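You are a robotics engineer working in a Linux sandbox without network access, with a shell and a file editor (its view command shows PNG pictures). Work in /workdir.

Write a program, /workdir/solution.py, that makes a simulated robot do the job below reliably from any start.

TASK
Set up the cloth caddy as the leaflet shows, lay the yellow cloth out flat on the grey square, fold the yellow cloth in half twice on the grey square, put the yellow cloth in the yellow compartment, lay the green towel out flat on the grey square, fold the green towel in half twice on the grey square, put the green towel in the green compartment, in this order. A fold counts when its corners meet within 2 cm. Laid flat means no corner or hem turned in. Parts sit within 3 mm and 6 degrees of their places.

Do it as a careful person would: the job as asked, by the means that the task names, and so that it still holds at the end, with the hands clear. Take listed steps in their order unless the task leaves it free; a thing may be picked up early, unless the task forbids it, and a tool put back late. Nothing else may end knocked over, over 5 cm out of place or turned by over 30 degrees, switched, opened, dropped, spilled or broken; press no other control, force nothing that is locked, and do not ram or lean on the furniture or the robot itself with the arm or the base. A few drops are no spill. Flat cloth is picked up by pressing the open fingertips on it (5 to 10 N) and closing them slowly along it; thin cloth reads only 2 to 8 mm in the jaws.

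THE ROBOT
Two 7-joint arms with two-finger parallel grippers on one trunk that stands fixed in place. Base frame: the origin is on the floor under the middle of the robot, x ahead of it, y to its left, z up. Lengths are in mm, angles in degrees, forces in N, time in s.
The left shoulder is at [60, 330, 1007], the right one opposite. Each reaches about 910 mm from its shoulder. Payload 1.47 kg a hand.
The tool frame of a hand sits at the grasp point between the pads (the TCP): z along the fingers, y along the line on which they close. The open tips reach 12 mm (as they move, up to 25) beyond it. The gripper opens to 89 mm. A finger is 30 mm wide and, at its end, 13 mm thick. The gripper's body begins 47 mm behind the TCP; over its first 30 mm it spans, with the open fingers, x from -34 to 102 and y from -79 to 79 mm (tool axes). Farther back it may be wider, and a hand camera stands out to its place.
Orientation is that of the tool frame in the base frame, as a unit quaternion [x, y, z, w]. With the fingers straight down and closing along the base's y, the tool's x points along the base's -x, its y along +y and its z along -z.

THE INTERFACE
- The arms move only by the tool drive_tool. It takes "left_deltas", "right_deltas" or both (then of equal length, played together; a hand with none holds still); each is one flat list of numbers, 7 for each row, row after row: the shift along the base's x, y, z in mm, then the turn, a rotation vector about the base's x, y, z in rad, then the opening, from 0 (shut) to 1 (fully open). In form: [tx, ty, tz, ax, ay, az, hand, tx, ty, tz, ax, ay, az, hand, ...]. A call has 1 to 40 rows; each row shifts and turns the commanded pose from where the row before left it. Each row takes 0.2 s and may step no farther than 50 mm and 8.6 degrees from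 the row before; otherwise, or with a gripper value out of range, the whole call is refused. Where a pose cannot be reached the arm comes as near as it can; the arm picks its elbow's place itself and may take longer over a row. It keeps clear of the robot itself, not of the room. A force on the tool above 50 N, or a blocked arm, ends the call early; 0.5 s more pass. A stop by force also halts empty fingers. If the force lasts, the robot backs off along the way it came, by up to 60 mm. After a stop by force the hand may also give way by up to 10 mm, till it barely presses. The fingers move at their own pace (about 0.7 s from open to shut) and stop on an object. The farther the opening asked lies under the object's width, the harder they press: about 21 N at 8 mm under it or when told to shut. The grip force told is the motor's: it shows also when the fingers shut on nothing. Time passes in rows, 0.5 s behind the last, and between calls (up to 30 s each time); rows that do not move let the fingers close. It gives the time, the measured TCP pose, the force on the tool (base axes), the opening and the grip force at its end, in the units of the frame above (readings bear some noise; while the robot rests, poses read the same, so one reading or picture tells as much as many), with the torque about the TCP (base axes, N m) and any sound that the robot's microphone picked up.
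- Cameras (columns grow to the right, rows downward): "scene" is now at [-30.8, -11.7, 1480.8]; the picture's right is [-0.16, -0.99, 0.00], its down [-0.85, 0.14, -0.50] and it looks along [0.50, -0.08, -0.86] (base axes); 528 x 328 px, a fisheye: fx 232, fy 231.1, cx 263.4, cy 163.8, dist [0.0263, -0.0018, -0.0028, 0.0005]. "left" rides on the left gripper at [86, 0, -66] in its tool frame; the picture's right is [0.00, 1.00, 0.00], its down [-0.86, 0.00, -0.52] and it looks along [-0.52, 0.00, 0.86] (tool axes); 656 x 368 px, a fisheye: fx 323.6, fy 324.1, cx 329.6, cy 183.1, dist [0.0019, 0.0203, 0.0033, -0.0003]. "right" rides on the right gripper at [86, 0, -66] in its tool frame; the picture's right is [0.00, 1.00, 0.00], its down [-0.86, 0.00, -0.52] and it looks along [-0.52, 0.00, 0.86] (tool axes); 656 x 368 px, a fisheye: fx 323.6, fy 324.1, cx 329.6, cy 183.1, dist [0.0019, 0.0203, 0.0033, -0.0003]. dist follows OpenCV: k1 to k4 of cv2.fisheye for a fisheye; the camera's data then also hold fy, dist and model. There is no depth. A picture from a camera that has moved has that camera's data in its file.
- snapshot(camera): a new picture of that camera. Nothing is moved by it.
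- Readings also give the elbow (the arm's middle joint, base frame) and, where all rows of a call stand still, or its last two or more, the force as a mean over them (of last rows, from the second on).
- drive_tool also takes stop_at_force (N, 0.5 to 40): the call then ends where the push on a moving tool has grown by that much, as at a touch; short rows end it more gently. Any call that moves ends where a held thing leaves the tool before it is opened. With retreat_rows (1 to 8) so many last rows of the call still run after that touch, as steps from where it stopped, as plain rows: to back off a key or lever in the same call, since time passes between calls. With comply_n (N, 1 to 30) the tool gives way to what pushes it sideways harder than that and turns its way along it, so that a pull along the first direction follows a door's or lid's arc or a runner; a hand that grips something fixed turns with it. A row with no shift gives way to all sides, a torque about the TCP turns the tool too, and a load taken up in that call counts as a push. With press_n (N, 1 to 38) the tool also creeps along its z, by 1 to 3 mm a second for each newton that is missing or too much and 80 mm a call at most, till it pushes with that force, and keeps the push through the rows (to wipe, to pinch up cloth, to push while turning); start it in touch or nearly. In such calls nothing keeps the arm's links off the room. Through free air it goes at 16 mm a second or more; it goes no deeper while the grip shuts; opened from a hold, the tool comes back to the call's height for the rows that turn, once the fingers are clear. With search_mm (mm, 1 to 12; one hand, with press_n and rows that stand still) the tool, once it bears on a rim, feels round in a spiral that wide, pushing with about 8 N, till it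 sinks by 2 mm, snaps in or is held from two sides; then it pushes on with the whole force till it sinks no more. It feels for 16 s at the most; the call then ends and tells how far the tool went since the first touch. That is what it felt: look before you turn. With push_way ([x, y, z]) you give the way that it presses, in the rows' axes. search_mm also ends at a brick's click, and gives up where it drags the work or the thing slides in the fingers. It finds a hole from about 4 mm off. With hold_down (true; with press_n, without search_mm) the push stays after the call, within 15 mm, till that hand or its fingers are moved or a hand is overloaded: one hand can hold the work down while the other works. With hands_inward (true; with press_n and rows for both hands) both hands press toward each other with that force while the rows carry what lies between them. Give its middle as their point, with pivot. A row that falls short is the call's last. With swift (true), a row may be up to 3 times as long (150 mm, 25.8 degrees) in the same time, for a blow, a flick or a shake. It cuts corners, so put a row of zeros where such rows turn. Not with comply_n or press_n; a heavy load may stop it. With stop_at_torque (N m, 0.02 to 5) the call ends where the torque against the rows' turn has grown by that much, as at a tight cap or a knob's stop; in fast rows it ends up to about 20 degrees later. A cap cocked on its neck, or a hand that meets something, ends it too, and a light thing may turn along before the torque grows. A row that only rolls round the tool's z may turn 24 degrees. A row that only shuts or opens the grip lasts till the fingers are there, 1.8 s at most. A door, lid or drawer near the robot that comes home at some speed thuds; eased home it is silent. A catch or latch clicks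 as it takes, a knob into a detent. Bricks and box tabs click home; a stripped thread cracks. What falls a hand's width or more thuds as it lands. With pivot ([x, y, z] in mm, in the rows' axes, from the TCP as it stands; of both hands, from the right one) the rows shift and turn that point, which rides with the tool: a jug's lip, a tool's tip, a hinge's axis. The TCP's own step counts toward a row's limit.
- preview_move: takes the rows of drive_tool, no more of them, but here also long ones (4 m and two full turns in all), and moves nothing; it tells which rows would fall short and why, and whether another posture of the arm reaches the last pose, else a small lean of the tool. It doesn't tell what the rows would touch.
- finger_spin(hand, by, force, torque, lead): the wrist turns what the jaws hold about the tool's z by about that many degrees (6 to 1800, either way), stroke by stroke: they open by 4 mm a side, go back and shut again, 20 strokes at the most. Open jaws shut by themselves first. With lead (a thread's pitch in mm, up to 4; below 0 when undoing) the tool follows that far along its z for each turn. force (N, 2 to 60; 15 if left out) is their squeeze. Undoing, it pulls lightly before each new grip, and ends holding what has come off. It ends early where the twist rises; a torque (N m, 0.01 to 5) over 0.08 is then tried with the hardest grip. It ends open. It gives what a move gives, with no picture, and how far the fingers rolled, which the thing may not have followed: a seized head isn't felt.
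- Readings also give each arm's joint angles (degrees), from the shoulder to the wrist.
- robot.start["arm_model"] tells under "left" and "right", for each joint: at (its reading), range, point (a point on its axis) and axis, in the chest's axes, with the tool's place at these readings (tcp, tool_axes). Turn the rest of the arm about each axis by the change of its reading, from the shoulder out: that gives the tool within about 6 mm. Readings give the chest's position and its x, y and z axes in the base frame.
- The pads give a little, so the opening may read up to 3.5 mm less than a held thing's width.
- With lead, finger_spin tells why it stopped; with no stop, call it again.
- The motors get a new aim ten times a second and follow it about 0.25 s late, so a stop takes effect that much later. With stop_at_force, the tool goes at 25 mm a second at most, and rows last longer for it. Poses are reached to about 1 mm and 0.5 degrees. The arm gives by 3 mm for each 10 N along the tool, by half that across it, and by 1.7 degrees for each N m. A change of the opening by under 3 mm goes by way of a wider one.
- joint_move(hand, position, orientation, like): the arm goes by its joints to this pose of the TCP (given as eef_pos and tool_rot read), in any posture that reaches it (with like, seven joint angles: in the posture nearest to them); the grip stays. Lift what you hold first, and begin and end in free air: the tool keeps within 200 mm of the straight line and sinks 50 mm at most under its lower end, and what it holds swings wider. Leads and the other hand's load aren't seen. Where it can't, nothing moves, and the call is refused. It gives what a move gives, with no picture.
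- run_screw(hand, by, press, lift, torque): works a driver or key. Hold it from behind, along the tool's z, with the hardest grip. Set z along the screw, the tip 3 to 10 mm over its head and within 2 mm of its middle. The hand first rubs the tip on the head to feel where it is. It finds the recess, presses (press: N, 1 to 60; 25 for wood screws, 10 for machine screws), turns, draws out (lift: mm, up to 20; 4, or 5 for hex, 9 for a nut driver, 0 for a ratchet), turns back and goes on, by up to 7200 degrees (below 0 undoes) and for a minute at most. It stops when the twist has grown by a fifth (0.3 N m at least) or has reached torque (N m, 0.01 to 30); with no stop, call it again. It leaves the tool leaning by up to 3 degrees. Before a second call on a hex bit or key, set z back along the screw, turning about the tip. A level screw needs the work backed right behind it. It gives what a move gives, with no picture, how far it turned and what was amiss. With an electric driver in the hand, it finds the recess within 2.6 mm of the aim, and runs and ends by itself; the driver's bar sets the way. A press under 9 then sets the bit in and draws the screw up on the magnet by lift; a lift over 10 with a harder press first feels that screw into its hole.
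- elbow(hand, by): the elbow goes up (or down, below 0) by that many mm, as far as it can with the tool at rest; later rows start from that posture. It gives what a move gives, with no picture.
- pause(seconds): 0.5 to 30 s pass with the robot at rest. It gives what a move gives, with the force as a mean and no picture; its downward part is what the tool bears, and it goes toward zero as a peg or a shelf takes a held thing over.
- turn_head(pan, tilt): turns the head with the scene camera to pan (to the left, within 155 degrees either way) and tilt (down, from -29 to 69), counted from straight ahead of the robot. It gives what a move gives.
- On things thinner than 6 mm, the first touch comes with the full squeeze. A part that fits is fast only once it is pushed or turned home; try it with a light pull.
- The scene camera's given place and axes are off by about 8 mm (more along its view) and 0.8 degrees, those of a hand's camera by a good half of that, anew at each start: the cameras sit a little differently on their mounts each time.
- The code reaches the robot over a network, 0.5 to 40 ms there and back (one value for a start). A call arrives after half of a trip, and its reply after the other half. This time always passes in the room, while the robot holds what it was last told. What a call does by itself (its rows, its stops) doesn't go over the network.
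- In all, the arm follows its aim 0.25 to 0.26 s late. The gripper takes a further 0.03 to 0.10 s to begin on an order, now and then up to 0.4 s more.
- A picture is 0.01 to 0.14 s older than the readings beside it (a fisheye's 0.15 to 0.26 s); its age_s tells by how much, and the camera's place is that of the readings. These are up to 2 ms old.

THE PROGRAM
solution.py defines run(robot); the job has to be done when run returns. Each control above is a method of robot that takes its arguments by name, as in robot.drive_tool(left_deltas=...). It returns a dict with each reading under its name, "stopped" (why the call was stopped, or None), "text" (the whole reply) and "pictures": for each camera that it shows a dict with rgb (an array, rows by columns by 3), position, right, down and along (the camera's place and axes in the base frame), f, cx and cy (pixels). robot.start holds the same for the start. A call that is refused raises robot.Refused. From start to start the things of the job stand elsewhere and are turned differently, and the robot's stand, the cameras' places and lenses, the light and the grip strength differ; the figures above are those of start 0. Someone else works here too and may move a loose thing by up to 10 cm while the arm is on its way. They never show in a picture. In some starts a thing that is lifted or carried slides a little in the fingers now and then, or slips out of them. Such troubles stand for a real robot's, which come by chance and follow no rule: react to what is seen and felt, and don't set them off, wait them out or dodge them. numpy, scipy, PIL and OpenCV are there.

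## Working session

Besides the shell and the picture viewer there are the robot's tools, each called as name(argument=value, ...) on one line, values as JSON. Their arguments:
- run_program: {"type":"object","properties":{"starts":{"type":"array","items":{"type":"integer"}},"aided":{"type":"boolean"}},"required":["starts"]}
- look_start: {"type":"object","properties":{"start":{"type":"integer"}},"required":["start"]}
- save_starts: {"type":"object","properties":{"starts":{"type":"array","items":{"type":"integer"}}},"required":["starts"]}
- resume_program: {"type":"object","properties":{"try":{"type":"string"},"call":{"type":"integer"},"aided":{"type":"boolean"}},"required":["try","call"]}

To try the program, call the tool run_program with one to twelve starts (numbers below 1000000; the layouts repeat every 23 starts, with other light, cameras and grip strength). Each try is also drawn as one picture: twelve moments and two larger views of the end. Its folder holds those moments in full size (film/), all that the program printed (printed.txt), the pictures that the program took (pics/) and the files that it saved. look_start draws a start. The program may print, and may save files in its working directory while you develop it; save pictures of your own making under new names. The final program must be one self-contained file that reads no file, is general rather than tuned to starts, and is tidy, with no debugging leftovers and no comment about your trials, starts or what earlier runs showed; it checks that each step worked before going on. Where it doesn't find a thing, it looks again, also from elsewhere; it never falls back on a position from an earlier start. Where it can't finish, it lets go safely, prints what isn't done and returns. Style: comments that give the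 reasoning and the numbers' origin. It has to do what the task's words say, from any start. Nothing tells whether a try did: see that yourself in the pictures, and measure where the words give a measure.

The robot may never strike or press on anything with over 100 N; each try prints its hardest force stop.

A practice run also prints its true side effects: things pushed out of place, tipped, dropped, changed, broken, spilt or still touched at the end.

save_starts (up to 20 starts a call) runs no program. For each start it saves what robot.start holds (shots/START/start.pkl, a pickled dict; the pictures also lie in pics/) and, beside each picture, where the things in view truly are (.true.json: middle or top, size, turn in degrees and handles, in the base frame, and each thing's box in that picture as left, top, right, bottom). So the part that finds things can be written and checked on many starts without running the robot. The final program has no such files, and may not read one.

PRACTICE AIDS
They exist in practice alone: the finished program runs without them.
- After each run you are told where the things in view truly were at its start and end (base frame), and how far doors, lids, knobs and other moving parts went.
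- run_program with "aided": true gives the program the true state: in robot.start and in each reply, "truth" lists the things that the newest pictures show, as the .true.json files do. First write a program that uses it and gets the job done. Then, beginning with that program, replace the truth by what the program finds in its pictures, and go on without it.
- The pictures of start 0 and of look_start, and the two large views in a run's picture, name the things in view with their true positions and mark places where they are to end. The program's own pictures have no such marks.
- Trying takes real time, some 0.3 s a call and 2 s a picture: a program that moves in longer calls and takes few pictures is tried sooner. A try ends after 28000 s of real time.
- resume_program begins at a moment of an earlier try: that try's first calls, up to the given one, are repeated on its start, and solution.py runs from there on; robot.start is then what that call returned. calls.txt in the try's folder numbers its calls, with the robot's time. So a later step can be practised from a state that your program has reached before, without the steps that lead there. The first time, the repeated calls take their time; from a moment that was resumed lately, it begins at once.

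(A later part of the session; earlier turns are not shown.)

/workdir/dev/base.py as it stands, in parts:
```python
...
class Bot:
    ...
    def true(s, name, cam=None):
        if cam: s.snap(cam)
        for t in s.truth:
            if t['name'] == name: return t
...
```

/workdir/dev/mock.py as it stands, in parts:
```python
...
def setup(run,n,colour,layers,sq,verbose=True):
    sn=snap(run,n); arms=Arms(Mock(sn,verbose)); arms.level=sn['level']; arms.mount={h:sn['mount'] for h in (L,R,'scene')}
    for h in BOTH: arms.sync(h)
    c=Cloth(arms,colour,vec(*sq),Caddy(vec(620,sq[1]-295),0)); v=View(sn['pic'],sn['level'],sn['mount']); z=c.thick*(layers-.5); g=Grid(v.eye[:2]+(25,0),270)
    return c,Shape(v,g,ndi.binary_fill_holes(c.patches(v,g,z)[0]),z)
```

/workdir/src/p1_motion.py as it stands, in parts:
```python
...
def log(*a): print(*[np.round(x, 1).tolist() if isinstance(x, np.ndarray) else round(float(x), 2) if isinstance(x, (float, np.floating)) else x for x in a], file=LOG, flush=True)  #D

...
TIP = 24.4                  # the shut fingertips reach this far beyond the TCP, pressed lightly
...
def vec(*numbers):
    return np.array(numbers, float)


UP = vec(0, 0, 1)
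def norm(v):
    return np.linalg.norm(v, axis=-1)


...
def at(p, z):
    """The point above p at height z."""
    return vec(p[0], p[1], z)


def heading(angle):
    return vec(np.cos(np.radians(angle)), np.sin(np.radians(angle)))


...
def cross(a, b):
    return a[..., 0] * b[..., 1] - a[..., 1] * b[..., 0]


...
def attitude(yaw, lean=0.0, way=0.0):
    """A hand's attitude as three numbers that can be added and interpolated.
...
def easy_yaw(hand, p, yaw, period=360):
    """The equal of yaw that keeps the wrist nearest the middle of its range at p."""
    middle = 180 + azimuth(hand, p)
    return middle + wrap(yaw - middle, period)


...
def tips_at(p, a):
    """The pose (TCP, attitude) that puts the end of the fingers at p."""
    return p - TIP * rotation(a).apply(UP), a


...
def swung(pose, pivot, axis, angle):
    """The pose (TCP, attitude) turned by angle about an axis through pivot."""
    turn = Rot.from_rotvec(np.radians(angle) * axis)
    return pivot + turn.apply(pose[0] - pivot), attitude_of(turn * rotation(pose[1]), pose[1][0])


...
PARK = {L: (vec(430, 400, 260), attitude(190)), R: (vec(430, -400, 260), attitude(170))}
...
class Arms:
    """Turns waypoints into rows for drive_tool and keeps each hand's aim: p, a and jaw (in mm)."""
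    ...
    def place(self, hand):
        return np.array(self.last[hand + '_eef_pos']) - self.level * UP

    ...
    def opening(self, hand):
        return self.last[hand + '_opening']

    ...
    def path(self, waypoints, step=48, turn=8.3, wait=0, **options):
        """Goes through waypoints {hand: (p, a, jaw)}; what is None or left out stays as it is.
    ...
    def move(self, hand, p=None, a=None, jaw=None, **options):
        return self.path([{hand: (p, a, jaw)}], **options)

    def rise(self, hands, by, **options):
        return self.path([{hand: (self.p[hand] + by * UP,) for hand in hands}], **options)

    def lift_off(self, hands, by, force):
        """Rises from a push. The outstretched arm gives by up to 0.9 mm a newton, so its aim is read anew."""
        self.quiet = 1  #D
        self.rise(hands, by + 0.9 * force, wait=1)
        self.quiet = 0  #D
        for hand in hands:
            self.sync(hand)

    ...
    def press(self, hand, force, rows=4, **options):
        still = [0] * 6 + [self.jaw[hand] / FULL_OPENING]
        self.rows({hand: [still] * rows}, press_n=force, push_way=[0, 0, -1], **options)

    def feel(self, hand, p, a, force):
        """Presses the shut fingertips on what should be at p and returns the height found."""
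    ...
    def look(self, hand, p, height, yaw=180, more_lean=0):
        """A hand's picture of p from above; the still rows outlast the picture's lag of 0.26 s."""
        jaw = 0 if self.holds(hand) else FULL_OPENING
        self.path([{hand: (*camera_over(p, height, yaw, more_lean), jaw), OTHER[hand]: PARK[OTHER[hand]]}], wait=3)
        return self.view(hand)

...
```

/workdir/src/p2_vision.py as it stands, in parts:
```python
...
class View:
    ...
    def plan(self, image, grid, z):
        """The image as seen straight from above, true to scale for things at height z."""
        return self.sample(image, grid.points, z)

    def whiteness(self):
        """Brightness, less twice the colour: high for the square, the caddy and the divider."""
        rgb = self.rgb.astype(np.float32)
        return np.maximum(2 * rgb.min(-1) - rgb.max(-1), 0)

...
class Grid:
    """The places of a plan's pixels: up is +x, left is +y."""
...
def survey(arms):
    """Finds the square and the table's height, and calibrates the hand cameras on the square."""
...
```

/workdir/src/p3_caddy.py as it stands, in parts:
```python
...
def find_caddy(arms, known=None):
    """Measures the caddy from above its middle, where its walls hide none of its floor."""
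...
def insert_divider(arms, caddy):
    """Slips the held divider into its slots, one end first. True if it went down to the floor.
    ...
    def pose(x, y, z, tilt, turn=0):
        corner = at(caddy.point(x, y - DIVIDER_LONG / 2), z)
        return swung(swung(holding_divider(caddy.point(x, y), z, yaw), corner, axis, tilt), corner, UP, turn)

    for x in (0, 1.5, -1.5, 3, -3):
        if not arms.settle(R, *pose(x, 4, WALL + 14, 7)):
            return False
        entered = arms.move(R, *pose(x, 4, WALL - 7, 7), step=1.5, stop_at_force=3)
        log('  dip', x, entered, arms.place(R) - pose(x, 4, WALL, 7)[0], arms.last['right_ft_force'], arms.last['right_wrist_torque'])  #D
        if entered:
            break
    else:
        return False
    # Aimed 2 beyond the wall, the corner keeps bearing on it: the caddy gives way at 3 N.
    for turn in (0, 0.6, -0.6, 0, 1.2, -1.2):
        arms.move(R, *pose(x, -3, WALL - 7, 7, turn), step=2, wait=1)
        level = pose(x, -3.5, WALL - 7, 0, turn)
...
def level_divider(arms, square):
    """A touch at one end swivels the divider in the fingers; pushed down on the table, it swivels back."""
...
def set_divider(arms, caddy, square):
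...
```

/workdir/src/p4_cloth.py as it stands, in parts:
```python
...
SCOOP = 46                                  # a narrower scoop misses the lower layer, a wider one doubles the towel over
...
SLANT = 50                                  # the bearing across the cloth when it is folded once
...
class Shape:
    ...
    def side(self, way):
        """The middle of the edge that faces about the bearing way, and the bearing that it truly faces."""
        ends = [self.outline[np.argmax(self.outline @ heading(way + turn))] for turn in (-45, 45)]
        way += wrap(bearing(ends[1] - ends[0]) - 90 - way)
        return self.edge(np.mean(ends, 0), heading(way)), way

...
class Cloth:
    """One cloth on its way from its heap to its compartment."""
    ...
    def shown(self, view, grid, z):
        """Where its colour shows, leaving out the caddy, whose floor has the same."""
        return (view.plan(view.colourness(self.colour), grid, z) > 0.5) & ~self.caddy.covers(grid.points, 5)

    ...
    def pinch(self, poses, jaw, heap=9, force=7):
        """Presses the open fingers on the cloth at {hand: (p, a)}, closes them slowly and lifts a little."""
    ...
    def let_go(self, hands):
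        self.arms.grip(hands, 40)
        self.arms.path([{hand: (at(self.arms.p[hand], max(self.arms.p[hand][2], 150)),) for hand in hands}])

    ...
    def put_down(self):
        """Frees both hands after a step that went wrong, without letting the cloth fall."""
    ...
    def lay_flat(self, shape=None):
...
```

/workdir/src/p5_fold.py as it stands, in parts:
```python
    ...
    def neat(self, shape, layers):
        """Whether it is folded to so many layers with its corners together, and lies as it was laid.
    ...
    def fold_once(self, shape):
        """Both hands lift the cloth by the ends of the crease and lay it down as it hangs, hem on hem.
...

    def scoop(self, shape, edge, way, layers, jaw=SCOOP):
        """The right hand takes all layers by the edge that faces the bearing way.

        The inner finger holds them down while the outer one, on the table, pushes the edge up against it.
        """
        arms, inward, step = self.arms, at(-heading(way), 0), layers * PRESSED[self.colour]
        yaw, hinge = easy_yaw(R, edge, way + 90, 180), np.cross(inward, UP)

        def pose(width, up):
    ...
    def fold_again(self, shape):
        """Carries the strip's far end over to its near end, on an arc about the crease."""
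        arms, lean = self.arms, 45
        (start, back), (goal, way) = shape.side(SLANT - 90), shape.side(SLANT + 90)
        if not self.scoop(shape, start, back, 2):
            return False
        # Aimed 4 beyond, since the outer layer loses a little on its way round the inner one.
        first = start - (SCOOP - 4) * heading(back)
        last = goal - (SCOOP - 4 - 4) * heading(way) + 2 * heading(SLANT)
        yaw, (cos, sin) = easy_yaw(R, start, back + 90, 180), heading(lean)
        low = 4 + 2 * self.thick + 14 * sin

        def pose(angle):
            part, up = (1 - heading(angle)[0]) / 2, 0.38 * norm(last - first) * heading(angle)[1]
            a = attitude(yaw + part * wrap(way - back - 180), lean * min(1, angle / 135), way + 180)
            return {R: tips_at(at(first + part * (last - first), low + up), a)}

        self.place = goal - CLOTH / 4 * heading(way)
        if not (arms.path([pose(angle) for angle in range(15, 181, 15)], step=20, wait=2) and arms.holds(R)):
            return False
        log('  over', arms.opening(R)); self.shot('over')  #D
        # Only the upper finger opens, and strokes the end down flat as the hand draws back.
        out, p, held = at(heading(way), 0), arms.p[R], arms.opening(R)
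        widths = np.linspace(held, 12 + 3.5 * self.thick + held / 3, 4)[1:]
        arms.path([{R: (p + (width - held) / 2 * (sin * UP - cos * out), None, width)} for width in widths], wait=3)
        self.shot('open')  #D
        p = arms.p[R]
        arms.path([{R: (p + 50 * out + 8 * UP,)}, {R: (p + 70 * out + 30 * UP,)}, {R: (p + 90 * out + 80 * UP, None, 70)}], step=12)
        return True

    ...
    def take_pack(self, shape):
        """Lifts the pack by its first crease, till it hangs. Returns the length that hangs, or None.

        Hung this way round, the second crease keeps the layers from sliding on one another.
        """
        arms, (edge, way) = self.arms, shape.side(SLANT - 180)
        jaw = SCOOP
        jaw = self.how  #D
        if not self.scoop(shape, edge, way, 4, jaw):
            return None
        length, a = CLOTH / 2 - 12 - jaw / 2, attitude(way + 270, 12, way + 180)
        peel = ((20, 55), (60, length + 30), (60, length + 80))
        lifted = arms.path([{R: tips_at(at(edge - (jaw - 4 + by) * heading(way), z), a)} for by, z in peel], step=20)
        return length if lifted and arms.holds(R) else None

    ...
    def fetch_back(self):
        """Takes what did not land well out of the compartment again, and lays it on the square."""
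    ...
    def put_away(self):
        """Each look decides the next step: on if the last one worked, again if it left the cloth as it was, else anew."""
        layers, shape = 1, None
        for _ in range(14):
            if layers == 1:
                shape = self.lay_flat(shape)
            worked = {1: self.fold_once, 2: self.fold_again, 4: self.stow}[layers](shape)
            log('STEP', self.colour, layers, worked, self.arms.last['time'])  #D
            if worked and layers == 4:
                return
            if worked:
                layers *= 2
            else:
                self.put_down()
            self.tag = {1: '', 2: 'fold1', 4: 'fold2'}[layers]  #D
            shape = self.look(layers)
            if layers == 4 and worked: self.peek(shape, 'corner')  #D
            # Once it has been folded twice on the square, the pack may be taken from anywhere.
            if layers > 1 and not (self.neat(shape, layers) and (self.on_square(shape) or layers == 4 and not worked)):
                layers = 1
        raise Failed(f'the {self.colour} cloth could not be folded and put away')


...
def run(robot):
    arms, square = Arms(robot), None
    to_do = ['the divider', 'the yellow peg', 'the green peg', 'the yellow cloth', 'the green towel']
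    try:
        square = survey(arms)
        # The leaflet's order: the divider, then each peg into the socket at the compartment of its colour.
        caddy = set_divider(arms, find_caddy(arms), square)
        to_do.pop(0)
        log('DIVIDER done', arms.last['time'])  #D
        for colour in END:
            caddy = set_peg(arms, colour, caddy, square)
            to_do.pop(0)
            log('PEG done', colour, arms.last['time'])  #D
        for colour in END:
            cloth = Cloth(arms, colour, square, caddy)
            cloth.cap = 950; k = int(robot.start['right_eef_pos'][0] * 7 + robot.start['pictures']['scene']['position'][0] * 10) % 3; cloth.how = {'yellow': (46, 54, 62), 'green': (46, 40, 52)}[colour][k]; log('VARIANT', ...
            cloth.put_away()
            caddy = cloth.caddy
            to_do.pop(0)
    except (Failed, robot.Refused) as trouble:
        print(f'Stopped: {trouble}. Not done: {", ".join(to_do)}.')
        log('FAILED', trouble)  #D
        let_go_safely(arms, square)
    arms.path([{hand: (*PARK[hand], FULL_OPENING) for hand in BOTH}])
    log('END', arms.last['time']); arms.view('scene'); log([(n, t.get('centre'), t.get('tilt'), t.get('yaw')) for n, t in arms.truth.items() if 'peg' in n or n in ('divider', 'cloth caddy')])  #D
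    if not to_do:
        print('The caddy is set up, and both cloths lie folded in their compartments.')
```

```bash
cd /workdir; python3 - <<'EOF'
import pickle
T=[]
for k in range(23):
    s=pickle.load(open(f'shots/{k}/start.pkl','rb')); T.append([round(x) for x in s['left_eef_pos']+s['right_eef_pos']])
open('dev/xs.py','w').write(f'''

XS = {T}
def layout_of(robot): return int(np.argmin(norm(np.array(XS) - np.r_[robot.start['left_eef_pos'], robot.start['right_eef_pos']])))
''')
import numpy as np
A=np.array(T); D=np.linalg.norm(A[:,None]-A,axis=-1)+np.eye(23)*999; print(D.min())
EOF
cd src; python3 - <<'EOF'
def sub(f, old, new):
    s=open(f).read(); assert s.count(old)>=1, (f, old); open(f,'w').write(s.replace(old,new,1))
sub('p5_fold.py','def scoop(self, shape, edge, way, layers, jaw=SCOOP):','def scoop(self, shape, edge, way, layers, jaw):')
sub('p5_fold.py','''        if not self.scoop(shape, start, back, 2):
''','''        SCOOP = self.how[0]  #D
        if not self.scoop(shape, start, back, 2, SCOOP):
''')
sub('p5_fold.py','jaw = self.how  #D','jaw = self.how[1]  #D')
EOF
cat > m_scoop.py <<'EOF'


import random
def trial(c, edge, way, jaw, force, step, tag):
    arms, inward = c.arms, at(-heading(way), 0)
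    yaw, hinge = easy_yaw(R, edge, way + 90, 180), np.cross(inward, UP)
    def pose(width, up):
        inner = at(edge, step + up) + (jaw - 4) * inward
        level = tips_at(inner - width / 2 * inward, attitude(yaw))
        return {R: (*swung(level, inner, hinge, np.degrees(step / (max(width, 26) + 13))), width)}
    def sunk():
        return arms.p[R][2] - pose(jaw, 0)[R][0][2]
    if not arms.path([{**pose(jaw, 70), L: PARK[L]}, pose(jaw, step + 12)], wait=1):
        log('TRIAL unreachable', tag); return
    arms.path([pose(jaw, -12)], stop_at_force=3)
    arms.press(R, force, 3)
    f = np.array(arms.last['right_ft_force']); torque = 1000 * np.array(arms.last['right_wrist_torque']) + np.cross(TIP * UP, f)
    share = torque @ hinge / max(f[2], 3) / (jaw / 2 + 6); low = sunk()
    off = (arms.place(R) - pose(jaw, 0)[R][0]) @ inward
    arms.path([pose(width, low) for width in np.linspace(jaw, 4 * c.thick, 7)[1:]] + [{R: (None, None, 0)}], wait=1, press_n=force, push_way=[0, 0, -1])
    o = arms.opening(R)
    arms.lift_off([R], 6, force)
    p = arms.p[R]
    arms.move(R, p + 50 * UP + 22 * inward, step=20, wait=3)
    view = arms.view(R); cv2.imwrite(f'peek{arms.shots:03d}lift.png', view.rgb[..., ::-1])
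    grid = Grid(edge, 90); d = grid.points - edge
    zone = (np.abs(d @ inward[:2] - 14) < 14) & (np.abs(cross(d, inward[:2])) < 45)
    left = (c.shown(view, grid, 0) & zone).sum(); white = view.plan(view.whiteness(), grid, 0)
    log('TRIAL', arms.shots, tag, jaw, force, step, 'share', share, 'off', off, 'open', o, arms.opening(R), 'left', left, 'bare', ((white > 0.5 * np.percentile(white, 98)) & zone).sum(), 'edge', edge, way)
    arms.move(R, p - 4 * UP, step=20)
    arms.path([pose(width, 3) for width in np.linspace(16, jaw + 4, 4)], wait=1)
    arms.rise([R], 70)


def scoop_experiment(robot, arms, k):
    rng = random.Random(k)
    square = survey(arms); c = Cloth(arms, 'yellow', square, find_caddy(arms)); c.cap = 720; shape = None; log('VARIANT')
    combos = []; cycle = 0
    while arms.last['time'] < 700:
        shape = c.lay_flat(shape)
        if not c.fold_once(shape):
            c.put_down(); shape = None; continue
        c.tag = 'fold1'; shape = c.look(2)
        if not c.neat(shape, 2): continue
        for tag, way, along in (('far', SLANT - 90, 0), ('near', SLANT + 90, 0), ('hemA', SLANT, 35), ('hemB', SLANT, -35)):
            if not combos:
                combos = [(j, f, s) for j in (46, 50, 54, 60) for f in (9, 16) for s in (2.2, 3.2)]; rng.shuffle(combos)
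            if tag[:3] == 'hem': c.tag = 'fold1'; shape = c.look(2)
            edge, way = shape.side(way)
            edge = shape.edge(edge + along * heading(way + 90) - 30 * heading(way), heading(way))
            trial(c, edge, way, *combos.pop(), f'{tag}{cycle}')
        cycle += 1; c.tag = ''; shape = None


def green_experiment(robot, arms, k):
    square = survey(arms)
    caddy = set_divider(arms, find_caddy(arms), square); log('DIVIDER done', arms.last['time'])
    n = k
    while arms.last['time'] < 650:
        c = Cloth(arms, 'green', square, caddy); c.cap = 740; c.how = ((46, 46), (49, 50), (43, 46))[n % 3]; n += 1; log('VARIANT', c.how)
        c.put_away(); caddy = c.caddy
        if arms.last['time'] < 560:
            c.fetch_back()
        else: break


def run(robot):
    arms, k = Arms(robot), layout_of(robot)
    try:
        (scoop_experiment if k in (0, 1, 2, 3, 4, 6, 7, 8, 9, 10, 11, 13) else green_experiment)(robot, arms, k)
    except Failed as trouble:
        log('FAILED', trouble)
    log('END', arms.last['time'])
EOF
sed -i 's/        if self.arms.last\[.time.\] > self.cap - 400: raise Failed(.capped in stow.)  #D/        if self.arms.last["time"] > self.cap - 150: raise Failed("capped in stow")  #D/' p5_fold.py
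sed -i 's/^        for _ in range(14):$/        for _ in range(14):\n            if self.arms.last["time"] > self.cap + 30: break  #D/' p5_fold.py
../dev/mk.sh p1_motion.py p2_vision.py p3_caddy.py p4_cloth.py p5_fold.py ../dev/xs.py m_scoop.py; cat ../dev/mock.py; for k in 0 1 2 3 4 5 6 7 8 9 10 11 12 13 14 15 16 17 18 19 20 21 22; do python3 - <<EOF
import json,glob
t=json.load(open(glob.glob('/workdir/shots/$k/pics/*scene.true.json')[0] if glob.glob('/workdir/shots/$k/pics/*scene.true.json') else glob.glob('/workdir/shots/$k/*scene.true.json')[0]))
t=t if isinstance(t,list) else t.get('things',t)
d={x['name']:x for x in t}
print($k, d['grey square']['top'][1], d.get('yellow cloth',{}).get('centre'), d.get('green towel',{}).get('centre'))
EOF
done
```

```text
12.449899597988733
import sys,glob,pickle,os,copy,numpy as np
sys.path.insert(0,'/workdir'); os.makedirs('/tmp/mock',exist_ok=True); os.chdir('/tmp/mock')
from solution import *
def snap(run,n): return pickle.load(open(glob.glob(f'/workdir/runs/{run}/snap_{n:03d}_*')[0],'rb'))
class Mock:
    class Refused(Exception): pass
    def __init__(s,sn,verbose=False): s.sn=sn; s.start=s.state=dict(sn['last']); s.v=verbose
    def snapshot(s,camera): return dict(s.state,pictures={camera:s.sn['pic']})
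    def turn_head(s,**k): return s.state
    def pause(s,**k): return s.state
    def joint_move(s,**k): return s.state
    def drive_tool(s,**k):
        st=s.state=dict(s.state,stopped=None)
        for h in BOTH:
            if h+'_deltas' not in k: continue
            rows=np.reshape(k[h+'_deltas'],(-1,7)); m=3 if k.get('swift') else 1
            assert len(rows)<=40 and norm(rows[:,:3]).max()<=50*m and np.degrees(norm(rows[:,3:6]).max())<=8.6*m and 0<=rows[:,6].min() and rows[:,6].max()<=1,rows
            p=np.array(st[h+'_eef_pos'],float); r=Rot.from_quat(st[h+'_tool_rot'])
            for row in rows: p=p+row[:3]; r=Rot.from_rotvec(row[3:6])*r
            if 'stop_at_force' in k or 'press_n' in k: p[2]=max(p[2],s.sn['level']+24)
            st[h+'_eef_pos']=p.tolist(); st[h+'_tool_rot']=r.as_quat().tolist(); st[h+'_opening']=max(rows[-1,6]*89,4); st[h+'_ft_force']=[0,0,k.get('press_n',0)]
            st['time']+=0.2*len(rows)+0.5
            if s.v: print(h,len(rows),(p-[0,0,s.sn['level']]).round(0),'tips',(p-[0,0,s.sn['level']]+TIP*r.apply(UP)).round(0),attitude_of(r,200).round(0),round(rows[-1,6]*89),{a:b for a,b in k.items() if 'deltas' not in a},'wrist',round(radius(h,p-WRIST*r.apply(UP))))
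        return st
def setup(run,n,colour,layers,sq,verbose=True):
    sn=snap(run,n); arms=Arms(Mock(sn,verbose)); arms.level=sn['level']; arms.mount={h:sn['mount'] for h in (L,R,'scene')}
    for h in BOTH: arms.sync(h)
    c=Cloth(arms,colour,vec(*sq),Caddy(vec(620,sq[1]-295),0)); v=View(sn['pic'],sn['level'],sn['mount']); z=c.thick*(layers-.5); g=Grid(v.eye[:2]+(25,0),270)
    return c,Shape(v,g,ndi.binary_fill_holes(c.patches(v,g,z)[0]),z)
0 -5.0 [539.0, 218.0, 762.0] [786.0, 354.0, 759.0]
1 -105.0 [537.0, 207.0, 757.0] [773.0, 208.0, 758.0]
2 -55.0 [536.0, 214.0, 755.0] [789.0, 264.0, 757.0]
3 -55.0 [514.0, 287.0, 757.0] [769.0, 258.0, 758.0]
4 -55.0 [547.0, 284.0, 758.0] [781.0, 273.0, 759.0]
5 45.0 [552.0, 352.0, 759.0] [785.0, 368.0, 760.0]
6 -105.0 [538.0, 152.0, 756.0] [792.0, 206.0, 758.0]
7 -55.0 [553.0, 172.0, 758.0] [770.0, 283.0, 758.0]
8 -55.0 [534.0, 263.0, 756.0] [775.0, 284.0, 759.0]
9 -55.0 [510.0, 189.0, 757.0] [804.0, 281.0, 759.0]
10 -55.0 [558.0, 264.0, 755.0] [789.0, 248.0, 757.0]
11 -105.0 [537.0, 225.0, 757.0] [754.0, 216.0, 758.0]
12 -105.0 [517.0, 226.0, 758.0] [783.0, 243.0, 757.0]
13 -55.0 [514.0, 198.0, 756.0] [725.0, 200.0, 759.0]
14 -55.0 [521.0, 224.0, 755.0] [791.0, 263.0, 761.0]
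15 45.0 [540.0, 296.0, 756.0] [791.0, 350.0, 759.0]
16 45.0 [541.0, 349.0, 756.0] [797.0, 365.0, 758.0]
17 45.0 [562.0, 306.0, 754.0] [796.0, 359.0, 758.0]
18 -55.0 [567.0, 201.0, 758.0] [792.0, 246.0, 758.0]
19 -55.0 [536.0, 160.0, 759.0] [789.0, 286.0, 759.0]
20 45.0 [530.0, 332.0, 757.0] [803.0, 393.0, 759.0]
21 -55.0 [532.0, 187.0, 759.0] [789.0, 265.0, 759.0]
22 -55.0 [544.0, 277.0, 760.0] [794.0, 297.0, 759.0]
```

```bash
cd /workdir/src; python3 - <<'EOF'
s=open('m_scoop.py').read()
s=s.replace("    n = k\n","""    n = k
    y = Cloth(arms, 'yellow', square, caddy); sh = y.look(); p = sh.centre
    if y.pinch({L: (p, attitude(180))}, 60, 60):
        arms.path([{L: (at(p, 230),)}, {L: (at(square + (-130, 480), 200),)}, {L: (at(square + (-130, 560), 80),)}])
    y.let_go([L])
""")
open('m_scoop.py','w').write(s)
EOF
../dev/mk.sh p1_motion.py p2_vision.py p3_caddy.py p4_cloth.py p5_fold.py ../dev/xs.py m_scoop.py; cd ../dev; python3 - <<'EOF'
from mock import *
import solution
c,sh=setup('028_start14',42,'yellow',2,(605,-55),True)
for tag, way, along in (('far', SLANT - 90, 0), ('hemA', SLANT, 35)):
    edge, way = sh.side(way); edge = sh.edge(edge + along * heading(way + 90) - 30 * heading(way), heading(way)); print(edge,way)
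    trial(c,edge,way,50,9,2.2,tag)
a=c.arms; a.jaw[R]=0
level_divider(a,c.square); print(insert_divider(a,c.caddy)); print(a.feel(R,vec(600,-300,54),attitude(180),10))
print(open('log.txt').read()[-900:])
EOF
```

```text
[ 698.66756991 -119.86674723] -38.3209147957993
left 11 [430. 400. 260.] tips [430. 400. 236.] [190.  -0.   0.] 89 {} wrist 377
right 11 [ 683. -107.   40.] tips [ 682. -107.   16.] [232.  -2.   1.] 50 {} wrist 667
right 1 [ 683. -107.   24.] tips [ 682. -107.   -0.] [232.  -2.   1.] 50 {'stop_at_force': 3} wrist 667
right 3 [ 683. -107.   24.] tips [ 682. -107.   -0.] [232.  -2.   1.] 50 {'press_n': 9, 'push_way': [0, 0, -1]} wrist 667
right 8 [667. -95.  25.] tips [666. -94.   0.] [232.  -3.   2.] 0 {'press_n': 9, 'push_way': [0, 0, -1]} wrist 660
right 2 [667. -95.  39.] tips [666. -94.  14.] [232.  -3.   2.] 0 {} wrist 660
right 6 [650. -81.  89.] tips [649. -81.  64.] [232.  -3.   2.] 0 {} wrist 648
right 3 [667. -95.  35.] tips [666. -94.  10.] [232.  -3.   2.] 0 {} wrist 660
right 5 [ 684. -109.   29.] tips [ 684. -108.    4.] [232.  -1.   1.] 54 {} wrist 668
right 2 [ 684. -109.   99.] tips [ 684. -108.   74.] [232.  -1.   1.] 54 {} wrist 668
[609.55360741  42.94675204] 50.32860499361692
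left 15 [430. 400. 260.] tips [430. 400. 236.] [190.  -0.   0.] 89 {} wrist 377
right 15 [597.  27.  40.] tips [596.  27.  16.] [140.  -1.  -2.] 50 {} wrist 655
right 1 [597.  27.  24.] tips [596.  27.  -0.] [140.  -1.  -2.] 50 {'stop_at_force': 3} wrist 655
right 3 [597.  27.  24.] tips [596.  27.  -0.] [140.  -1.  -2.] 50 {'press_n': 9, 'push_way': [0, 0, -1]} wrist 655
right 8 [584.  12.  25.] tips [583.  11.   0.] [140.  -2.  -2.] 0 {'press_n': 9, 'push_way': [0, 0, -1]} wrist 641
right 2 [584.  12.  39.] tips [583.  11.  14.] [140.  -2.  -2.] 0 {} wrist 641
right 6 [570.  -5.  89.] tips [569.  -6.  64.] [140.  -2.  -2.] 0 {} wrist 620
right 3 [584.  12.  35.] tips [583.  11.  10.] [140.  -2.  -2.] 0 {} wrist 641
right 5 [598.  29.  29.] tips [597.  28.   4.] [140.  -1.  -1.] 54 {} wrist 656
right 2 [598.  29.  99.] tips [597.  28.  74.] [140.  -1.  -1.] 54 {} wrist 656
right 19 [ 545. -107.   75.] tips [545. -95.  54.] [270.   0.  29.] 0 {} wrist 492
right 1 [ 545. -107.   40.] tips [545. -95.  19.] [270.   0.  29.] 0 {'stop_at_force': 3} wrist 492
right 10 [ 545. -107.   40.] tips [545. -95.  19.] [270.   0.  29.] 0 {'press_n': 12, 'push_way': [0, 0, -1]} wrist 492
right 4 [ 545. -107.  141.] tips [545. -95. 120.] [270.   0.  29.] 0 {} wrist 492
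right 8 [ 620. -364.  113.] tips [ 620. -350.   94.] [270.  -0.  36.] 0 {} wrist 596
right 14 [ 620. -364.   92.] tips [ 620. -350.   73.] [270.  -0.  36.] 0 {'stop_at_force': 3} wrist 596
right 5 [ 620. -371.   92.] tips [ 620. -357.   73.] [270.  -0.  36.] 0 {} wrist 599
right 15 [ 620. -365.   76.] tips [ 620. -354.   55.] [270.  -0.  29.] 0 {'stop_at_force': 4} wrist 587
right 10 [ 620. -364.   47.] tips [ 620. -352.   26.] [270.  -0.  29.] 0 {'stop_at_force': 6} wrist 587
True
right 13 [ 600. -300.  128.] tips [ 600. -300.  104.] [180.  -0.   0.] 0 {} wrist 541
right 1 [ 600. -300.   90.] tips [ 600. -300.   66.] [180.  -0.   0.] 0 {'stop_at_force': 5} wrist 541
right 8 [ 600. -300.   71.] tips [ 600. -300.   47.] [180.  -0.   0.] 0 {'stop_at_force': 3} wrist 541
right 2 [ 600. -300.  110.] tips [ 600. -300.   86.] [180.  -0.   0.] 0 {} wrist 541
47.000000000001116
f 0.11 sunk -2.19 [0, 0, 9]
  scoop 46 open 4 4
  over 4
   bears 6 off 0.1 sunk -3.89 [0, 0, 9]
  scoop 54 open 4 4
  rolled left [0, 0, 5]
  rolled left [0, 0, 5]
  pinch left right 46 z [24.0, 24.0] [40.3, 40.3] f [7, 7] open [4, 4] [4, 4]
  hang 4 4
  neat 2 [-4.4, -3.3] 0.98 0
   bears 2.2 off -0.09
  scoop 46 open 7 7
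  over 7
  neat 4 [-1.8, -4.1] 0.99 0
   bears 4.4 off 0.04
  scoop 46 open 7 7
  laid 7
TRIAL 1 far 50 9 2.2 share -0.09 off 0.0 open 4 4 left 2520 bare 0 edge [698.7, -119.9] -38.32
TRIAL 2 hemA 50 9 2.2 share 0.11 off 0.0 open 4 4 left 2519 bare 0 edge [609.6, 42.9] 50.33
  levelled [-0.0, -0.0, -5.0] [0, 0, 12] [-0.04, 0.0, 0.03]
  dip 0 True [0.0, 0.0, -7.0] [0, 0, 0] [-0.04, 0.0, 0.03]
  level 0 True [0.0, 0.0, -14.0] [270.0, 0.0, 29.0] [0, 0, 0] [-0.04, 0.0, 0.03]
  down [0.0, 0.0, -2.0] [0, 0, 0] [-0.04, 0.0, 0.03]
   feel [600.0, -300.0, 54.0] 47.0 [0, 0, 0]
```

run_program(starts=[0,1,2,3,4,6,7,8,9,10,11,13], aided=true)

```text
start 0: the program ran to its end; ended at 732 s after 385 calls; force stops 0; side effects: none; picture: runs/029_start0/film.png
truly, at the start (base frame, mm): divider middle [739.0, -521.0, 770.0], turned -7.0 degrees; yellow marker peg middle [590.0, -596.0, 761.0], turned 106.0 degrees; green marker peg middle [582.0, -530.0, 761.0], turned 14.0 degrees; yellow cloth middle [539.0, 218.0, 762.0]; grey square top [605.0, -5.0, 740.0], turned -90.0 degrees; yellow compartment top [526.0, -300.0, 744.0], turned -90.0 degrees; green towel middle [786.0, 354.0, 759.0]; green compartment top [714.0, -300.0, 744.0], turned -90.0 degrees; marker holder middle [525.0, -480.0, 749.0], turned -90.0 degrees
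truly, at the end (base frame, mm): divider middle [739.0, -521.0, 770.0], turned -7.0 degrees; yellow marker peg middle [590.0, -596.0, 761.0], turned 106.0 degrees; green marker peg middle [582.0, -530.0, 761.0], turned 14.0 degrees; yellow cloth middle [560.0, 139.0, 754.0]; grey square top [605.0, -5.0, 740.0], turned -90.0 degrees; yellow compartment top [526.0, -300.0, 744.0], turned -90.0 degrees; green towel middle [786.0, 354.0, 759.0]; green compartment top [714.0, -300.0, 744.0], turned -90.0 degrees; marker holder middle [525.0, -480.0, 749.0], turned -90.0 degrees; cloth caddy middle [620.0, -313.0, 762.0], turned -90.0 degrees; slotted rest middle [739.0, -521.0, 748.0], turned -7.0 degrees

start 1: the program ran to its end; ended at 739 s after 377 calls; force stops 0; side effects: none; picture: runs/029_start1/film.png
truly, at the start (base frame, mm): divider middle [724.0, -602.0, 770.0], turned -1.0 degrees; yellow marker peg middle [625.0, -657.0, 761.0], turned -112.0 degrees; green marker peg middle [431.0, -628.0, 761.0], turned -150.0 degrees; yellow cloth middle [537.0, 207.0, 757.0]; grey square top [605.0, -105.0, 740.0], turned -90.0 degrees; yellow compartment top [526.0, -400.0, 744.0], turned -90.0 degrees; green towel middle [773.0, 208.0, 758.0]; green compartment top [714.0, -400.0, 744.0], turned -90.0 degrees; marker holder middle [525.0, -580.0, 749.0], turned -90.0 degrees
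truly, at the end (base frame, mm): divider middle [724.0, -602.0, 770.0], turned -1.0 degrees; yellow marker peg middle [625.0, -657.0, 761.0], turned -112.0 degrees; green marker peg middle [431.0, -628.0, 761.0], turned -150.0 degrees; yellow cloth middle [612.0, -101.0, 742.0]; grey square top [605.0, -105.0, 740.0], turned -90.0 degrees; yellow compartment top [526.0, -400.0, 744.0], turned -90.0 degrees; green towel middle [773.0, 208.0, 758.0]; green compartment top [714.0, -400.0, 744.0], turned -90.0 degrees; cloth caddy middle [620.0, -413.0, 762.0], turned -90.0 degrees

start 2: the program ran to its end; ended at 757 s after 417 calls; force stops 0; side effects: none; picture: runs/029_start2/film.png
truly, at the start (base frame, mm): divider middle [714.0, -561.0, 770.0], turned 34.0 degrees; yellow marker peg middle [417.0, -567.0, 761.0], turned -145.0 degrees; green marker peg middle [548.0, -619.0, 751.0], turned -39.0 degrees; yellow cloth middle [536.0, 214.0, 755.0]; grey square top [605.0, -55.0, 740.0], turned -90.0 degrees; yellow compartment top [526.0, -350.0, 744.0], turned -90.0 degrees; green towel middle [789.0, 264.0, 757.0]; green compartment top [714.0, -350.0, 744.0], turned -90.0 degrees; cloth caddy middle [620.0, -363.0, 762.0], turned -90.0 degrees
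truly, at the end (base frame, mm): divider middle [714.0, -561.0, 770.0], turned 34.0 degrees; yellow marker peg middle [417.0, -567.0, 761.0], turned -145.0 degrees; green marker peg middle [548.0, -619.0, 751.0], turned -39.0 degrees; yellow cloth middle [581.0, -61.0, 742.0]; grey square top [605.0, -55.0, 740.0], turned -90.0 degrees; yellow compartment top [526.0, -350.0, 744.0], turned -90.0 degrees; green towel middle [789.0, 264.0, 757.0]; green compartment top [714.0, -350.0, 744.0], turned -90.0 degrees; cloth caddy middle [620.0, -363.0, 762.0], turned -90.0 degrees

start 3: the program ran to its end; ended at 843 s after 471 calls; force stops 1, the hardest at 50 N; side effects: none; picture: runs/029_start3/film.png
truly, at the start (base frame, mm): divider middle [739.0, -569.0, 770.0], turned -24.0 degrees; yellow marker peg middle [510.0, -583.0, 761.0], turned -26.0 degrees; green marker peg middle [438.0, -555.0, 761.0], turned 67.0 degrees; yellow cloth middle [514.0, 287.0, 757.0]; grey square top [605.0, -55.0, 740.0], turned -90.0 degrees; yellow compartment top [526.0, -350.0, 744.0], turned -90.0 degrees; green towel middle [769.0, 258.0, 758.0]; green compartment top [714.0, -350.0, 744.0], turned -90.0 degrees; marker holder middle [525.0, -530.0, 749.0], turned -90.0 degrees
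truly, at the end (base frame, mm): green marker peg middle [438.0, -555.0, 761.0], turned 67.0 degrees; yellow cloth middle [593.0, -50.0, 746.0]; grey square top [605.0, -55.0, 740.0], turned -90.0 degrees; yellow compartment top [526.0, -350.0, 744.0], turned -90.0 degrees; green towel middle [769.0, 258.0, 758.0]; green compartment top [714.0, -350.0, 744.0], turned -90.0 degrees; leaflet middle [948.0, -74.0, 873.0], turned -93.0 degrees; cloth caddy middle [620.0, -363.0, 762.0], turned -90.0 degrees

start 4: the program ran to its end; ended at 745 s after 423 calls; force stops 0; side effects: none; picture: runs/029_start4/film.png
truly, at the start (base frame, mm): divider middle [729.0, -552.0, 770.0], turned -1.0 degrees; yellow marker peg middle [555.0, -589.0, 761.0], turned -112.0 degrees; green marker peg middle [453.0, -551.0, 761.0], turned 149.0 degrees; yellow cloth middle [547.0, 284.0, 758.0]; grey square top [605.0, -55.0, 740.0], turned -90.0 degrees; yellow compartment top [526.0, -350.0, 744.0], turned -90.0 degrees; green towel middle [781.0, 273.0, 759.0]; green compartment top [714.0, -350.0, 744.0], turned -90.0 degrees; marker holder middle [525.0, -530.0, 749.0], turned -90.0 degrees
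truly, at the end (base frame, mm): divider middle [729.0, -552.0, 770.0], turned -1.0 degrees; yellow marker peg middle [555.0, -589.0, 761.0], turned -112.0 degrees; green marker peg middle [453.0, -551.0, 761.0], turned 149.0 degrees; yellow cloth middle [501.0, -56.0, 747.0]; grey square top [605.0, -55.0, 740.0], turned -90.0 degrees; yellow compartment top [526.0, -350.0, 744.0], turned -90.0 degrees; green towel middle [781.0, 273.0, 759.0]; green compartment top [714.0, -350.0, 744.0], turned -90.0 degrees

start 6: the program ran to its end; ended at 735 s after 398 calls; force stops 0; side effects: none; picture: runs/029_start6/film.png
truly, at the start (base frame, mm): divider middle [684.0, -604.0, 770.0], turned 28.0 degrees; yellow marker peg middle [536.0, -552.0, 751.0], turned 172.0 degrees; green marker peg middle [498.0, -684.0, 761.0], turned 165.0 degrees; yellow cloth middle [538.0, 152.0, 756.0]; grey square top [605.0, -105.0, 740.0], turned -90.0 degrees; yellow compartment top [526.0, -400.0, 744.0], turned -90.0 degrees; green towel middle [792.0, 206.0, 758.0]; green compartment top [714.0, -400.0, 744.0], turned -90.0 degrees; marker holder middle [502.0, -590.0, 749.0], turned -103.0 degrees
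truly, at the end (base frame, mm): divider middle [684.0, -604.0, 770.0], turned 28.0 degrees; yellow marker peg middle [536.0, -552.0, 751.0], turned 172.0 degrees; green marker peg middle [498.0, -684.0, 761.0], turned 165.0 degrees; yellow cloth middle [550.0, 46.0, 752.0]; grey square top [605.0, -105.0, 740.0], turned -90.0 degrees; yellow compartment top [526.0, -400.0, 744.0], turned -90.0 degrees; green towel middle [792.0, 206.0, 758.0]; green compartment top [714.0, -400.0, 744.0], turned -90.0 degrees; cloth caddy middle [620.0, -413.0, 762.0], turned -90.0 degrees; marker holder middle [502.0, -590.0, 749.0], turned -103.0 degrees; slotted rest middle [684.0, -604.0, 748.0], turned 28.0 degrees

start 7: the program ran to its end; ended at 729 s after 403 calls; force stops 0; side effects: none; picture: runs/029_start7/film.png
truly, at the start (base frame, mm): divider middle [679.0, -523.0, 770.0], turned -1.0 degrees; yellow marker peg middle [655.0, -598.0, 761.0], turned -159.0 degrees; green marker peg middle [485.0, -611.0, 751.0], turned 4.0 degrees; yellow cloth middle [553.0, 172.0, 758.0]; grey square top [605.0, -55.0, 740.0], turned -90.0 degrees; yellow compartment top [526.0, -350.0, 744.0], turned -90.0 degrees; green towel middle [770.0, 283.0, 758.0]; green compartment top [714.0, -350.0, 744.0], turned -90.0 degrees; cloth caddy middle [620.0, -363.0, 762.0], turned -90.0 degrees; marker holder middle [480.0, -546.0, 749.0], turned -86.0 degrees
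truly, at the end (base frame, mm): divider middle [679.0, -523.0, 770.0], turned -1.0 degrees; yellow marker peg middle [655.0, -598.0, 761.0], turned -159.0 degrees; green marker peg middle [485.0, -611.0, 751.0], turned 4.0 degrees; yellow cloth middle [525.0, -32.0, 747.0]; grey square top [605.0, -55.0, 740.0], turned -90.0 degrees; yellow compartment top [526.0, -350.0, 744.0], turned -90.0 degrees; green towel middle [770.0, 283.0, 758.0]; green compartment top [714.0, -350.0, 744.0], turned -90.0 degrees

start 8: the program ran to its end; ended at 739 s after 410 calls; force stops 0; side effects: none; picture: runs/029_start8/film.png
truly, at the start (base frame, mm): divider middle [676.0, -542.0, 770.0], turned -35.0 degrees; yellow marker peg middle [492.0, -607.0, 761.0], turned 112.0 degrees; green marker peg middle [433.0, -541.0, 761.0], turned -164.0 degrees; yellow cloth middle [534.0, 263.0, 756.0]; grey square top [605.0, -55.0, 740.0], turned -90.0 degrees; yellow compartment top [526.0, -350.0, 744.0], turned -90.0 degrees; green towel middle [775.0, 284.0, 759.0]; green compartment top [714.0, -350.0, 744.0], turned -90.0 degrees; cloth caddy middle [620.0, -363.0, 762.0], turned -90.0 degrees
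truly, at the end (base frame, mm): divider middle [676.0, -542.0, 770.0], turned -35.0 degrees; yellow marker peg middle [492.0, -607.0, 761.0], turned 112.0 degrees; green marker peg middle [433.0, -541.0, 761.0], turned -164.0 degrees; yellow cloth middle [660.0, -80.0, 750.0]; grey square top [605.0, -55.0, 740.0], turned -90.0 degrees; yellow compartment top [526.0, -350.0, 744.0], turned -90.0 degrees; green towel middle [775.0, 284.0, 759.0]; green compartment top [714.0, -350.0, 744.0], turned -90.0 degrees; cloth caddy middle [620.0, -363.0, 762.0], turned -90.0 degrees

start 9: the program ran to its end; ended at 753 s after 409 calls; force stops 0; side effects: none; picture: runs/029_start9/film.png
truly, at the start (base frame, mm): divider middle [689.0, -580.0, 770.0], turned -16.0 degrees; yellow marker peg middle [627.0, -502.0, 761.0], turned 3.0 degrees; green marker peg middle [596.0, -656.0, 761.0], turned 7.0 degrees; yellow cloth middle [510.0, 189.0, 757.0]; grey square top [605.0, -55.0, 740.0], turned -90.0 degrees; yellow compartment top [526.0, -350.0, 744.0], turned -90.0 degrees; green towel middle [804.0, 281.0, 759.0]; green compartment top [714.0, -350.0, 744.0], turned -90.0 degrees; cloth caddy middle [620.0, -363.0, 762.0], turned -90.0 degrees
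truly, at the end (base frame, mm): divider middle [689.0, -580.0, 770.0], turned -16.0 degrees; yellow marker peg middle [627.0, -502.0, 761.0], turned 3.0 degrees; green marker peg middle [596.0, -656.0, 761.0], turned 7.0 degrees; yellow cloth middle [542.0, -93.0, 745.0]; grey square top [605.0, -55.0, 740.0], turned -90.0 degrees; yellow compartment top [526.0, -350.0, 744.0], turned -90.0 degrees; green towel middle [804.0, 281.0, 759.0]; green compartment top [714.0, -350.0, 744.0], turned -90.0 degrees; cloth caddy middle [620.0, -363.0, 762.0], turned -90.0 degrees

start 10: the program ran to its end; ended at 745 s after 409 calls; force stops 0; side effects: none; picture: runs/029_start10/film.png
truly, at the start (base frame, mm): divider middle [727.0, -517.0, 770.0], turned 10.0 degrees; yellow marker peg middle [438.0, -609.0, 761.0], turned 63.0 degrees; green marker peg middle [572.0, -627.0, 761.0], turned 49.0 degrees; yellow cloth middle [558.0, 264.0, 755.0]; grey square top [605.0, -55.0, 740.0], turned -90.0 degrees; yellow compartment top [526.0, -350.0, 744.0], turned -90.0 degrees; green towel middle [789.0, 248.0, 757.0]; green compartment top [714.0, -350.0, 744.0], turned -90.0 degrees; marker holder middle [525.0, -530.0, 749.0], turned -90.0 degrees
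truly, at the end (base frame, mm): divider middle [727.0, -517.0, 770.0], turned 10.0 degrees; yellow marker peg middle [438.0, -609.0, 761.0], turned 63.0 degrees; green marker peg middle [572.0, -627.0, 761.0], turned 49.0 degrees; yellow cloth middle [576.0, -19.0, 744.0]; grey square top [605.0, -55.0, 740.0], turned -90.0 degrees; yellow compartment top [526.0, -350.0, 744.0], turned -90.0 degrees; green towel middle [789.0, 248.0, 757.0]; green compartment top [714.0, -350.0, 744.0], turned -90.0 degrees; cloth caddy middle [620.0, -363.0, 762.0], turned -90.0 degrees

start 11: the program ran to its end; ended at 738 s after 389 calls; force stops 0; side effects: none; picture: runs/029_start11/film.png
truly, at the start (base frame, mm): divider middle [693.0, -579.0, 770.0], turned 14.0 degrees; yellow marker peg middle [484.0, -670.0, 761.0], turned -122.0 degrees; green marker peg middle [580.0, -684.0, 761.0], turned -147.0 degrees; yellow cloth middle [537.0, 225.0, 757.0]; grey square top [605.0, -105.0, 740.0], turned -90.0 degrees; yellow compartment top [526.0, -400.0, 744.0], turned -90.0 degrees; green towel middle [754.0, 216.0, 758.0]; green compartment top [714.0, -400.0, 744.0], turned -90.0 degrees; cloth caddy middle [620.0, -413.0, 762.0], turned -90.0 degrees; marker holder middle [525.0, -580.0, 749.0], turned -90.0 degrees; slotted rest middle [693.0, -579.0, 748.0], turned 14.0 degrees; leaflet middle [937.0, -185.0, 873.0], turned -86.0 degrees
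truly, at the end (base frame, mm): divider middle [693.0, -579.0, 770.0], turned 14.0 degrees; yellow marker peg middle [484.0, -670.0, 761.0], turned -122.0 degrees; green marker peg middle [580.0, -684.0, 761.0], turned -147.0 degrees; yellow cloth middle [588.0, -106.0, 742.0]; grey square top [605.0, -105.0, 740.0], turned -90.0 degrees; yellow compartment top [526.0, -400.0, 744.0], turned -90.0 degrees; green towel middle [753.0, 217.0, 758.0]; green compartment top [714.0, -400.0, 744.0], turned -90.0 degrees; cloth caddy middle [620.0, -413.0, 762.0], turned -90.0 degrees

start 13: the program ran to its end; ended at 748 s after 424 calls; force stops 0; side effects: none; picture: runs/029_start13/film.png
truly, at the start (base frame, mm): divider middle [713.0, -573.0, 770.0], turned -13.0 degrees; yellow marker peg middle [518.0, -596.0, 761.0], turned -78.0 degrees; green marker peg middle [495.0, -646.0, 761.0], turned -156.0 degrees; yellow cloth middle [514.0, 198.0, 756.0]; grey square top [605.0, -55.0, 740.0], turned -90.0 degrees; yellow compartment top [526.0, -350.0, 744.0], turned -90.0 degrees; green towel middle [725.0, 200.0, 759.0]; green compartment top [714.0, -350.0, 744.0], turned -90.0 degrees; cloth caddy middle [620.0, -363.0, 762.0], turned -90.0 degrees; marker holder middle [525.0, -530.0, 749.0], turned -90.0 degrees
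truly, at the end (base frame, mm): divider middle [713.0, -573.0, 770.0], turned -13.0 degrees; yellow marker peg middle [518.0, -596.0, 761.0], turned -78.0 degrees; green marker peg middle [495.0, -646.0, 761.0], turned -156.0 degrees; yellow cloth middle [582.0, -46.0, 743.0]; grey square top [605.0, -55.0, 740.0], turned -90.0 degrees; yellow compartment top [526.0, -350.0, 744.0], turned -90.0 degrees; green towel middle [725.0, 201.0, 758.0]; green compartment top [714.0, -350.0, 744.0], turned -90.0 degrees; cloth caddy middle [620.0, -363.0, 762.0], turned -90.0 degrees
```

```bash
cd /workdir; cat > dev/ts.py <<'EOF'
import glob,re,sys,numpy as np,collections,cv2
T=[]
for d in sorted(glob.glob(f'/workdir/runs/{sys.argv[1]}_*')):
    for l in open(d+'/log.txt'):
        if l.startswith('TRIAL') and 'unreach' not in l:
            w=l.split(); T.append(dict(d=d,n=int(w[1]),tag=w[2],jaw=int(w[3]),f=int(w[4]),step=float(w[5]),share=float(w[7]),off=float(w[9]),o=float(w[11]),o2=float(w[12]),left=int(w[14]),bare=int(w[16])))
print(len(T)); print(np.histogram([t['left'] for t in T],[0,50,200,400,700,1000,1500,3000])[0])
for t in T: t['ok']=t['left']<300 and t['o2']>0.8; t['place']=t['tag'][:3]; t['first']=t['tag'][-1]=='0'
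for keys in (('jaw',),('f',),('step',),('place',),('first',),('jaw','f'),('jaw','step'),('jaw','place')):
    g=collections.defaultdict(list)
    for t in T: g[tuple(t[k] for k in keys)].append(t['ok'])
    print(keys,' '.join(f'{k}:{sum(v)}/{len(v)}' for k,v in sorted(g.items())))
for j in (46,50,54,60): print(j,[(t['o2'],t['left']) for t in sorted(T,key=lambda t:t['left']) if t['jaw']==j])
if len(sys.argv)>2:
    ims=[]
    for t in sorted(T,key=lambda t:(t['jaw'],t['left'])):
        if str(t['jaw']) not in sys.argv[2:] or t['place']=='hem': continue
        im=cv2.imread(f"{t['d']}/peek{t['n']:03d}lift.png")[30:330,180:480]; im=cv2.resize(im,(240,240),interpolation=cv2.INTER_AREA)
        cv2.putText(im,f"{t['d'][-2:]} {t['tag']} j{t['jaw']} f{t['f']} s{t['step']}",(3,12),0,0.42,(0,0,255),1); cv2.putText(im,f"o{t['o2']} L{t['left']}",(3,28),0,0.42,(0,0,255),1); ims.append(im)
    while len(ims)%8: ims.append(ims[0]*0)
    cv2.imwrite('/workdir/dev/t.png',np.vstack([np.hstack(ims[i:i+8]) for i in range(0,len(ims),8)]))
EOF
python3 dev/ts.py 029 46 50 54; grep -h -E 'STOP|FAILED|unreach' runs/029_*/log.txt | cut -c1-200
```

```text
76
[15 10 15 13  9  9  5]
('jaw',) (46,):7/20 (50,):10/22 (54,):8/14 (60,):9/20
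('f',) (9,):15/40 (16,):19/36
('step',) (2.2,):16/42 (3.2,):18/34
('place',) ('far',):14/19 ('hem',):10/38 ('nea',):10/19
('first',) (False,):13/32 (True,):21/44
('jaw', 'f') (46, 9):1/10 (46, 16):6/10 (50, 9):4/10 (50, 16):6/12 (54, 9):5/9 (54, 16):3/5 (60, 9):5/11 (60, 16):4/9
('jaw', 'step') (46, 2.2):4/11 (46, 3.2):3/9 (50, 2.2):3/12 (50, 3.2):7/10 (54, 2.2):5/8 (54, 3.2):3/6 (60, 2.2):4/11 (60, 3.2):5/9
('jaw', 'place') (46, 'far'):5/8 (46, 'hem'):2/9 (46, 'nea'):0/3 (50, 'far'):5/6 (50, 'hem'):3/10 (50, 'nea'):2/6 (54, 'far'):2/2 (54, 'hem'):3/8 (54, 'nea'):3/4 (60, 'far'):2/3 (60, 'hem'):2/11 (60, 'nea'):5/6
46 [(2.9, 34), (6.1, 80), (6.9, 102), (7.2, 146), (3.6, 235), (6.1, 241), (7.4, 278), (6.8, 313), (7.1, 512), (8.8, 542), (6.0, 681), (4.0, 857), (7.0, 895), (6.3, 1000), (6.2, 1071), (6.4, 1074), (3.7, 1117), (12.8, 1458), (5.2, 1712), (2.1, 1841)]
50 [(6.4, 0), (6.5, 0), (7.7, 3), (6.6, 29), (6.1, 63), (6.3, 86), (6.7, 122), (6.8, 135), (4.3, 171), (13.3, 172), (6.9, 311), (6.6, 315), (4.9, 500), (6.1, 523), (5.4, 657), (6.7, 670), (6.5, 677), (3.9, 858), (3.5, 961), (3.1, 1283), (3.8, 1589), (2.3, 2008)]
54 [(6.9, 0), (5.3, 0), (6.0, 0), (5.9, 67), (5.8, 213), (6.6, 248), (4.9, 277), (6.7, 295), (3.5, 300), (3.9, 520), (6.0, 589), (4.9, 744), (3.0, 773), (4.5, 1428)]
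60 [(8.3, 0), (6.5, 0), (12.1, 0), (4.7, 0), (3.6, 0), (4.1, 33), (5.1, 40), (3.8, 260), (3.6, 296), (14.3, 308), (12.4, 368), (4.0, 451), (12.6, 618), (10.7, 623), (12.0, 778), (3.8, 840), (12.0, 980), (3.3, 1238), (3.6, 1481), (2.8, 2119)]
FAILED the yellow cloth could not be laid flat
FAILED the yellow cloth could not be laid flat
FAILED the yellow cloth could not be laid flat
FAILED the yellow cloth could not be laid flat
FAILED the yellow cloth could not be laid flat
FAILED the yellow cloth could not be laid flat
   STOP 352 stopped in row 4 (right hand): the force on the tool passed its limit at 50 N (the readings are from after the stop); the commanded pose is now the measured one
FAILED the yellow cloth could not be laid flat
FAILED the yellow cloth could not be laid flat
FAILED the yellow cloth could not be laid flat
   STOP 280 stopped in row 2 (right hand): the held thing left the tool; the commanded pose is now the measured one
FAILED the yellow cloth could not be laid flat
FAILED the yellow cloth could not be laid flat
```

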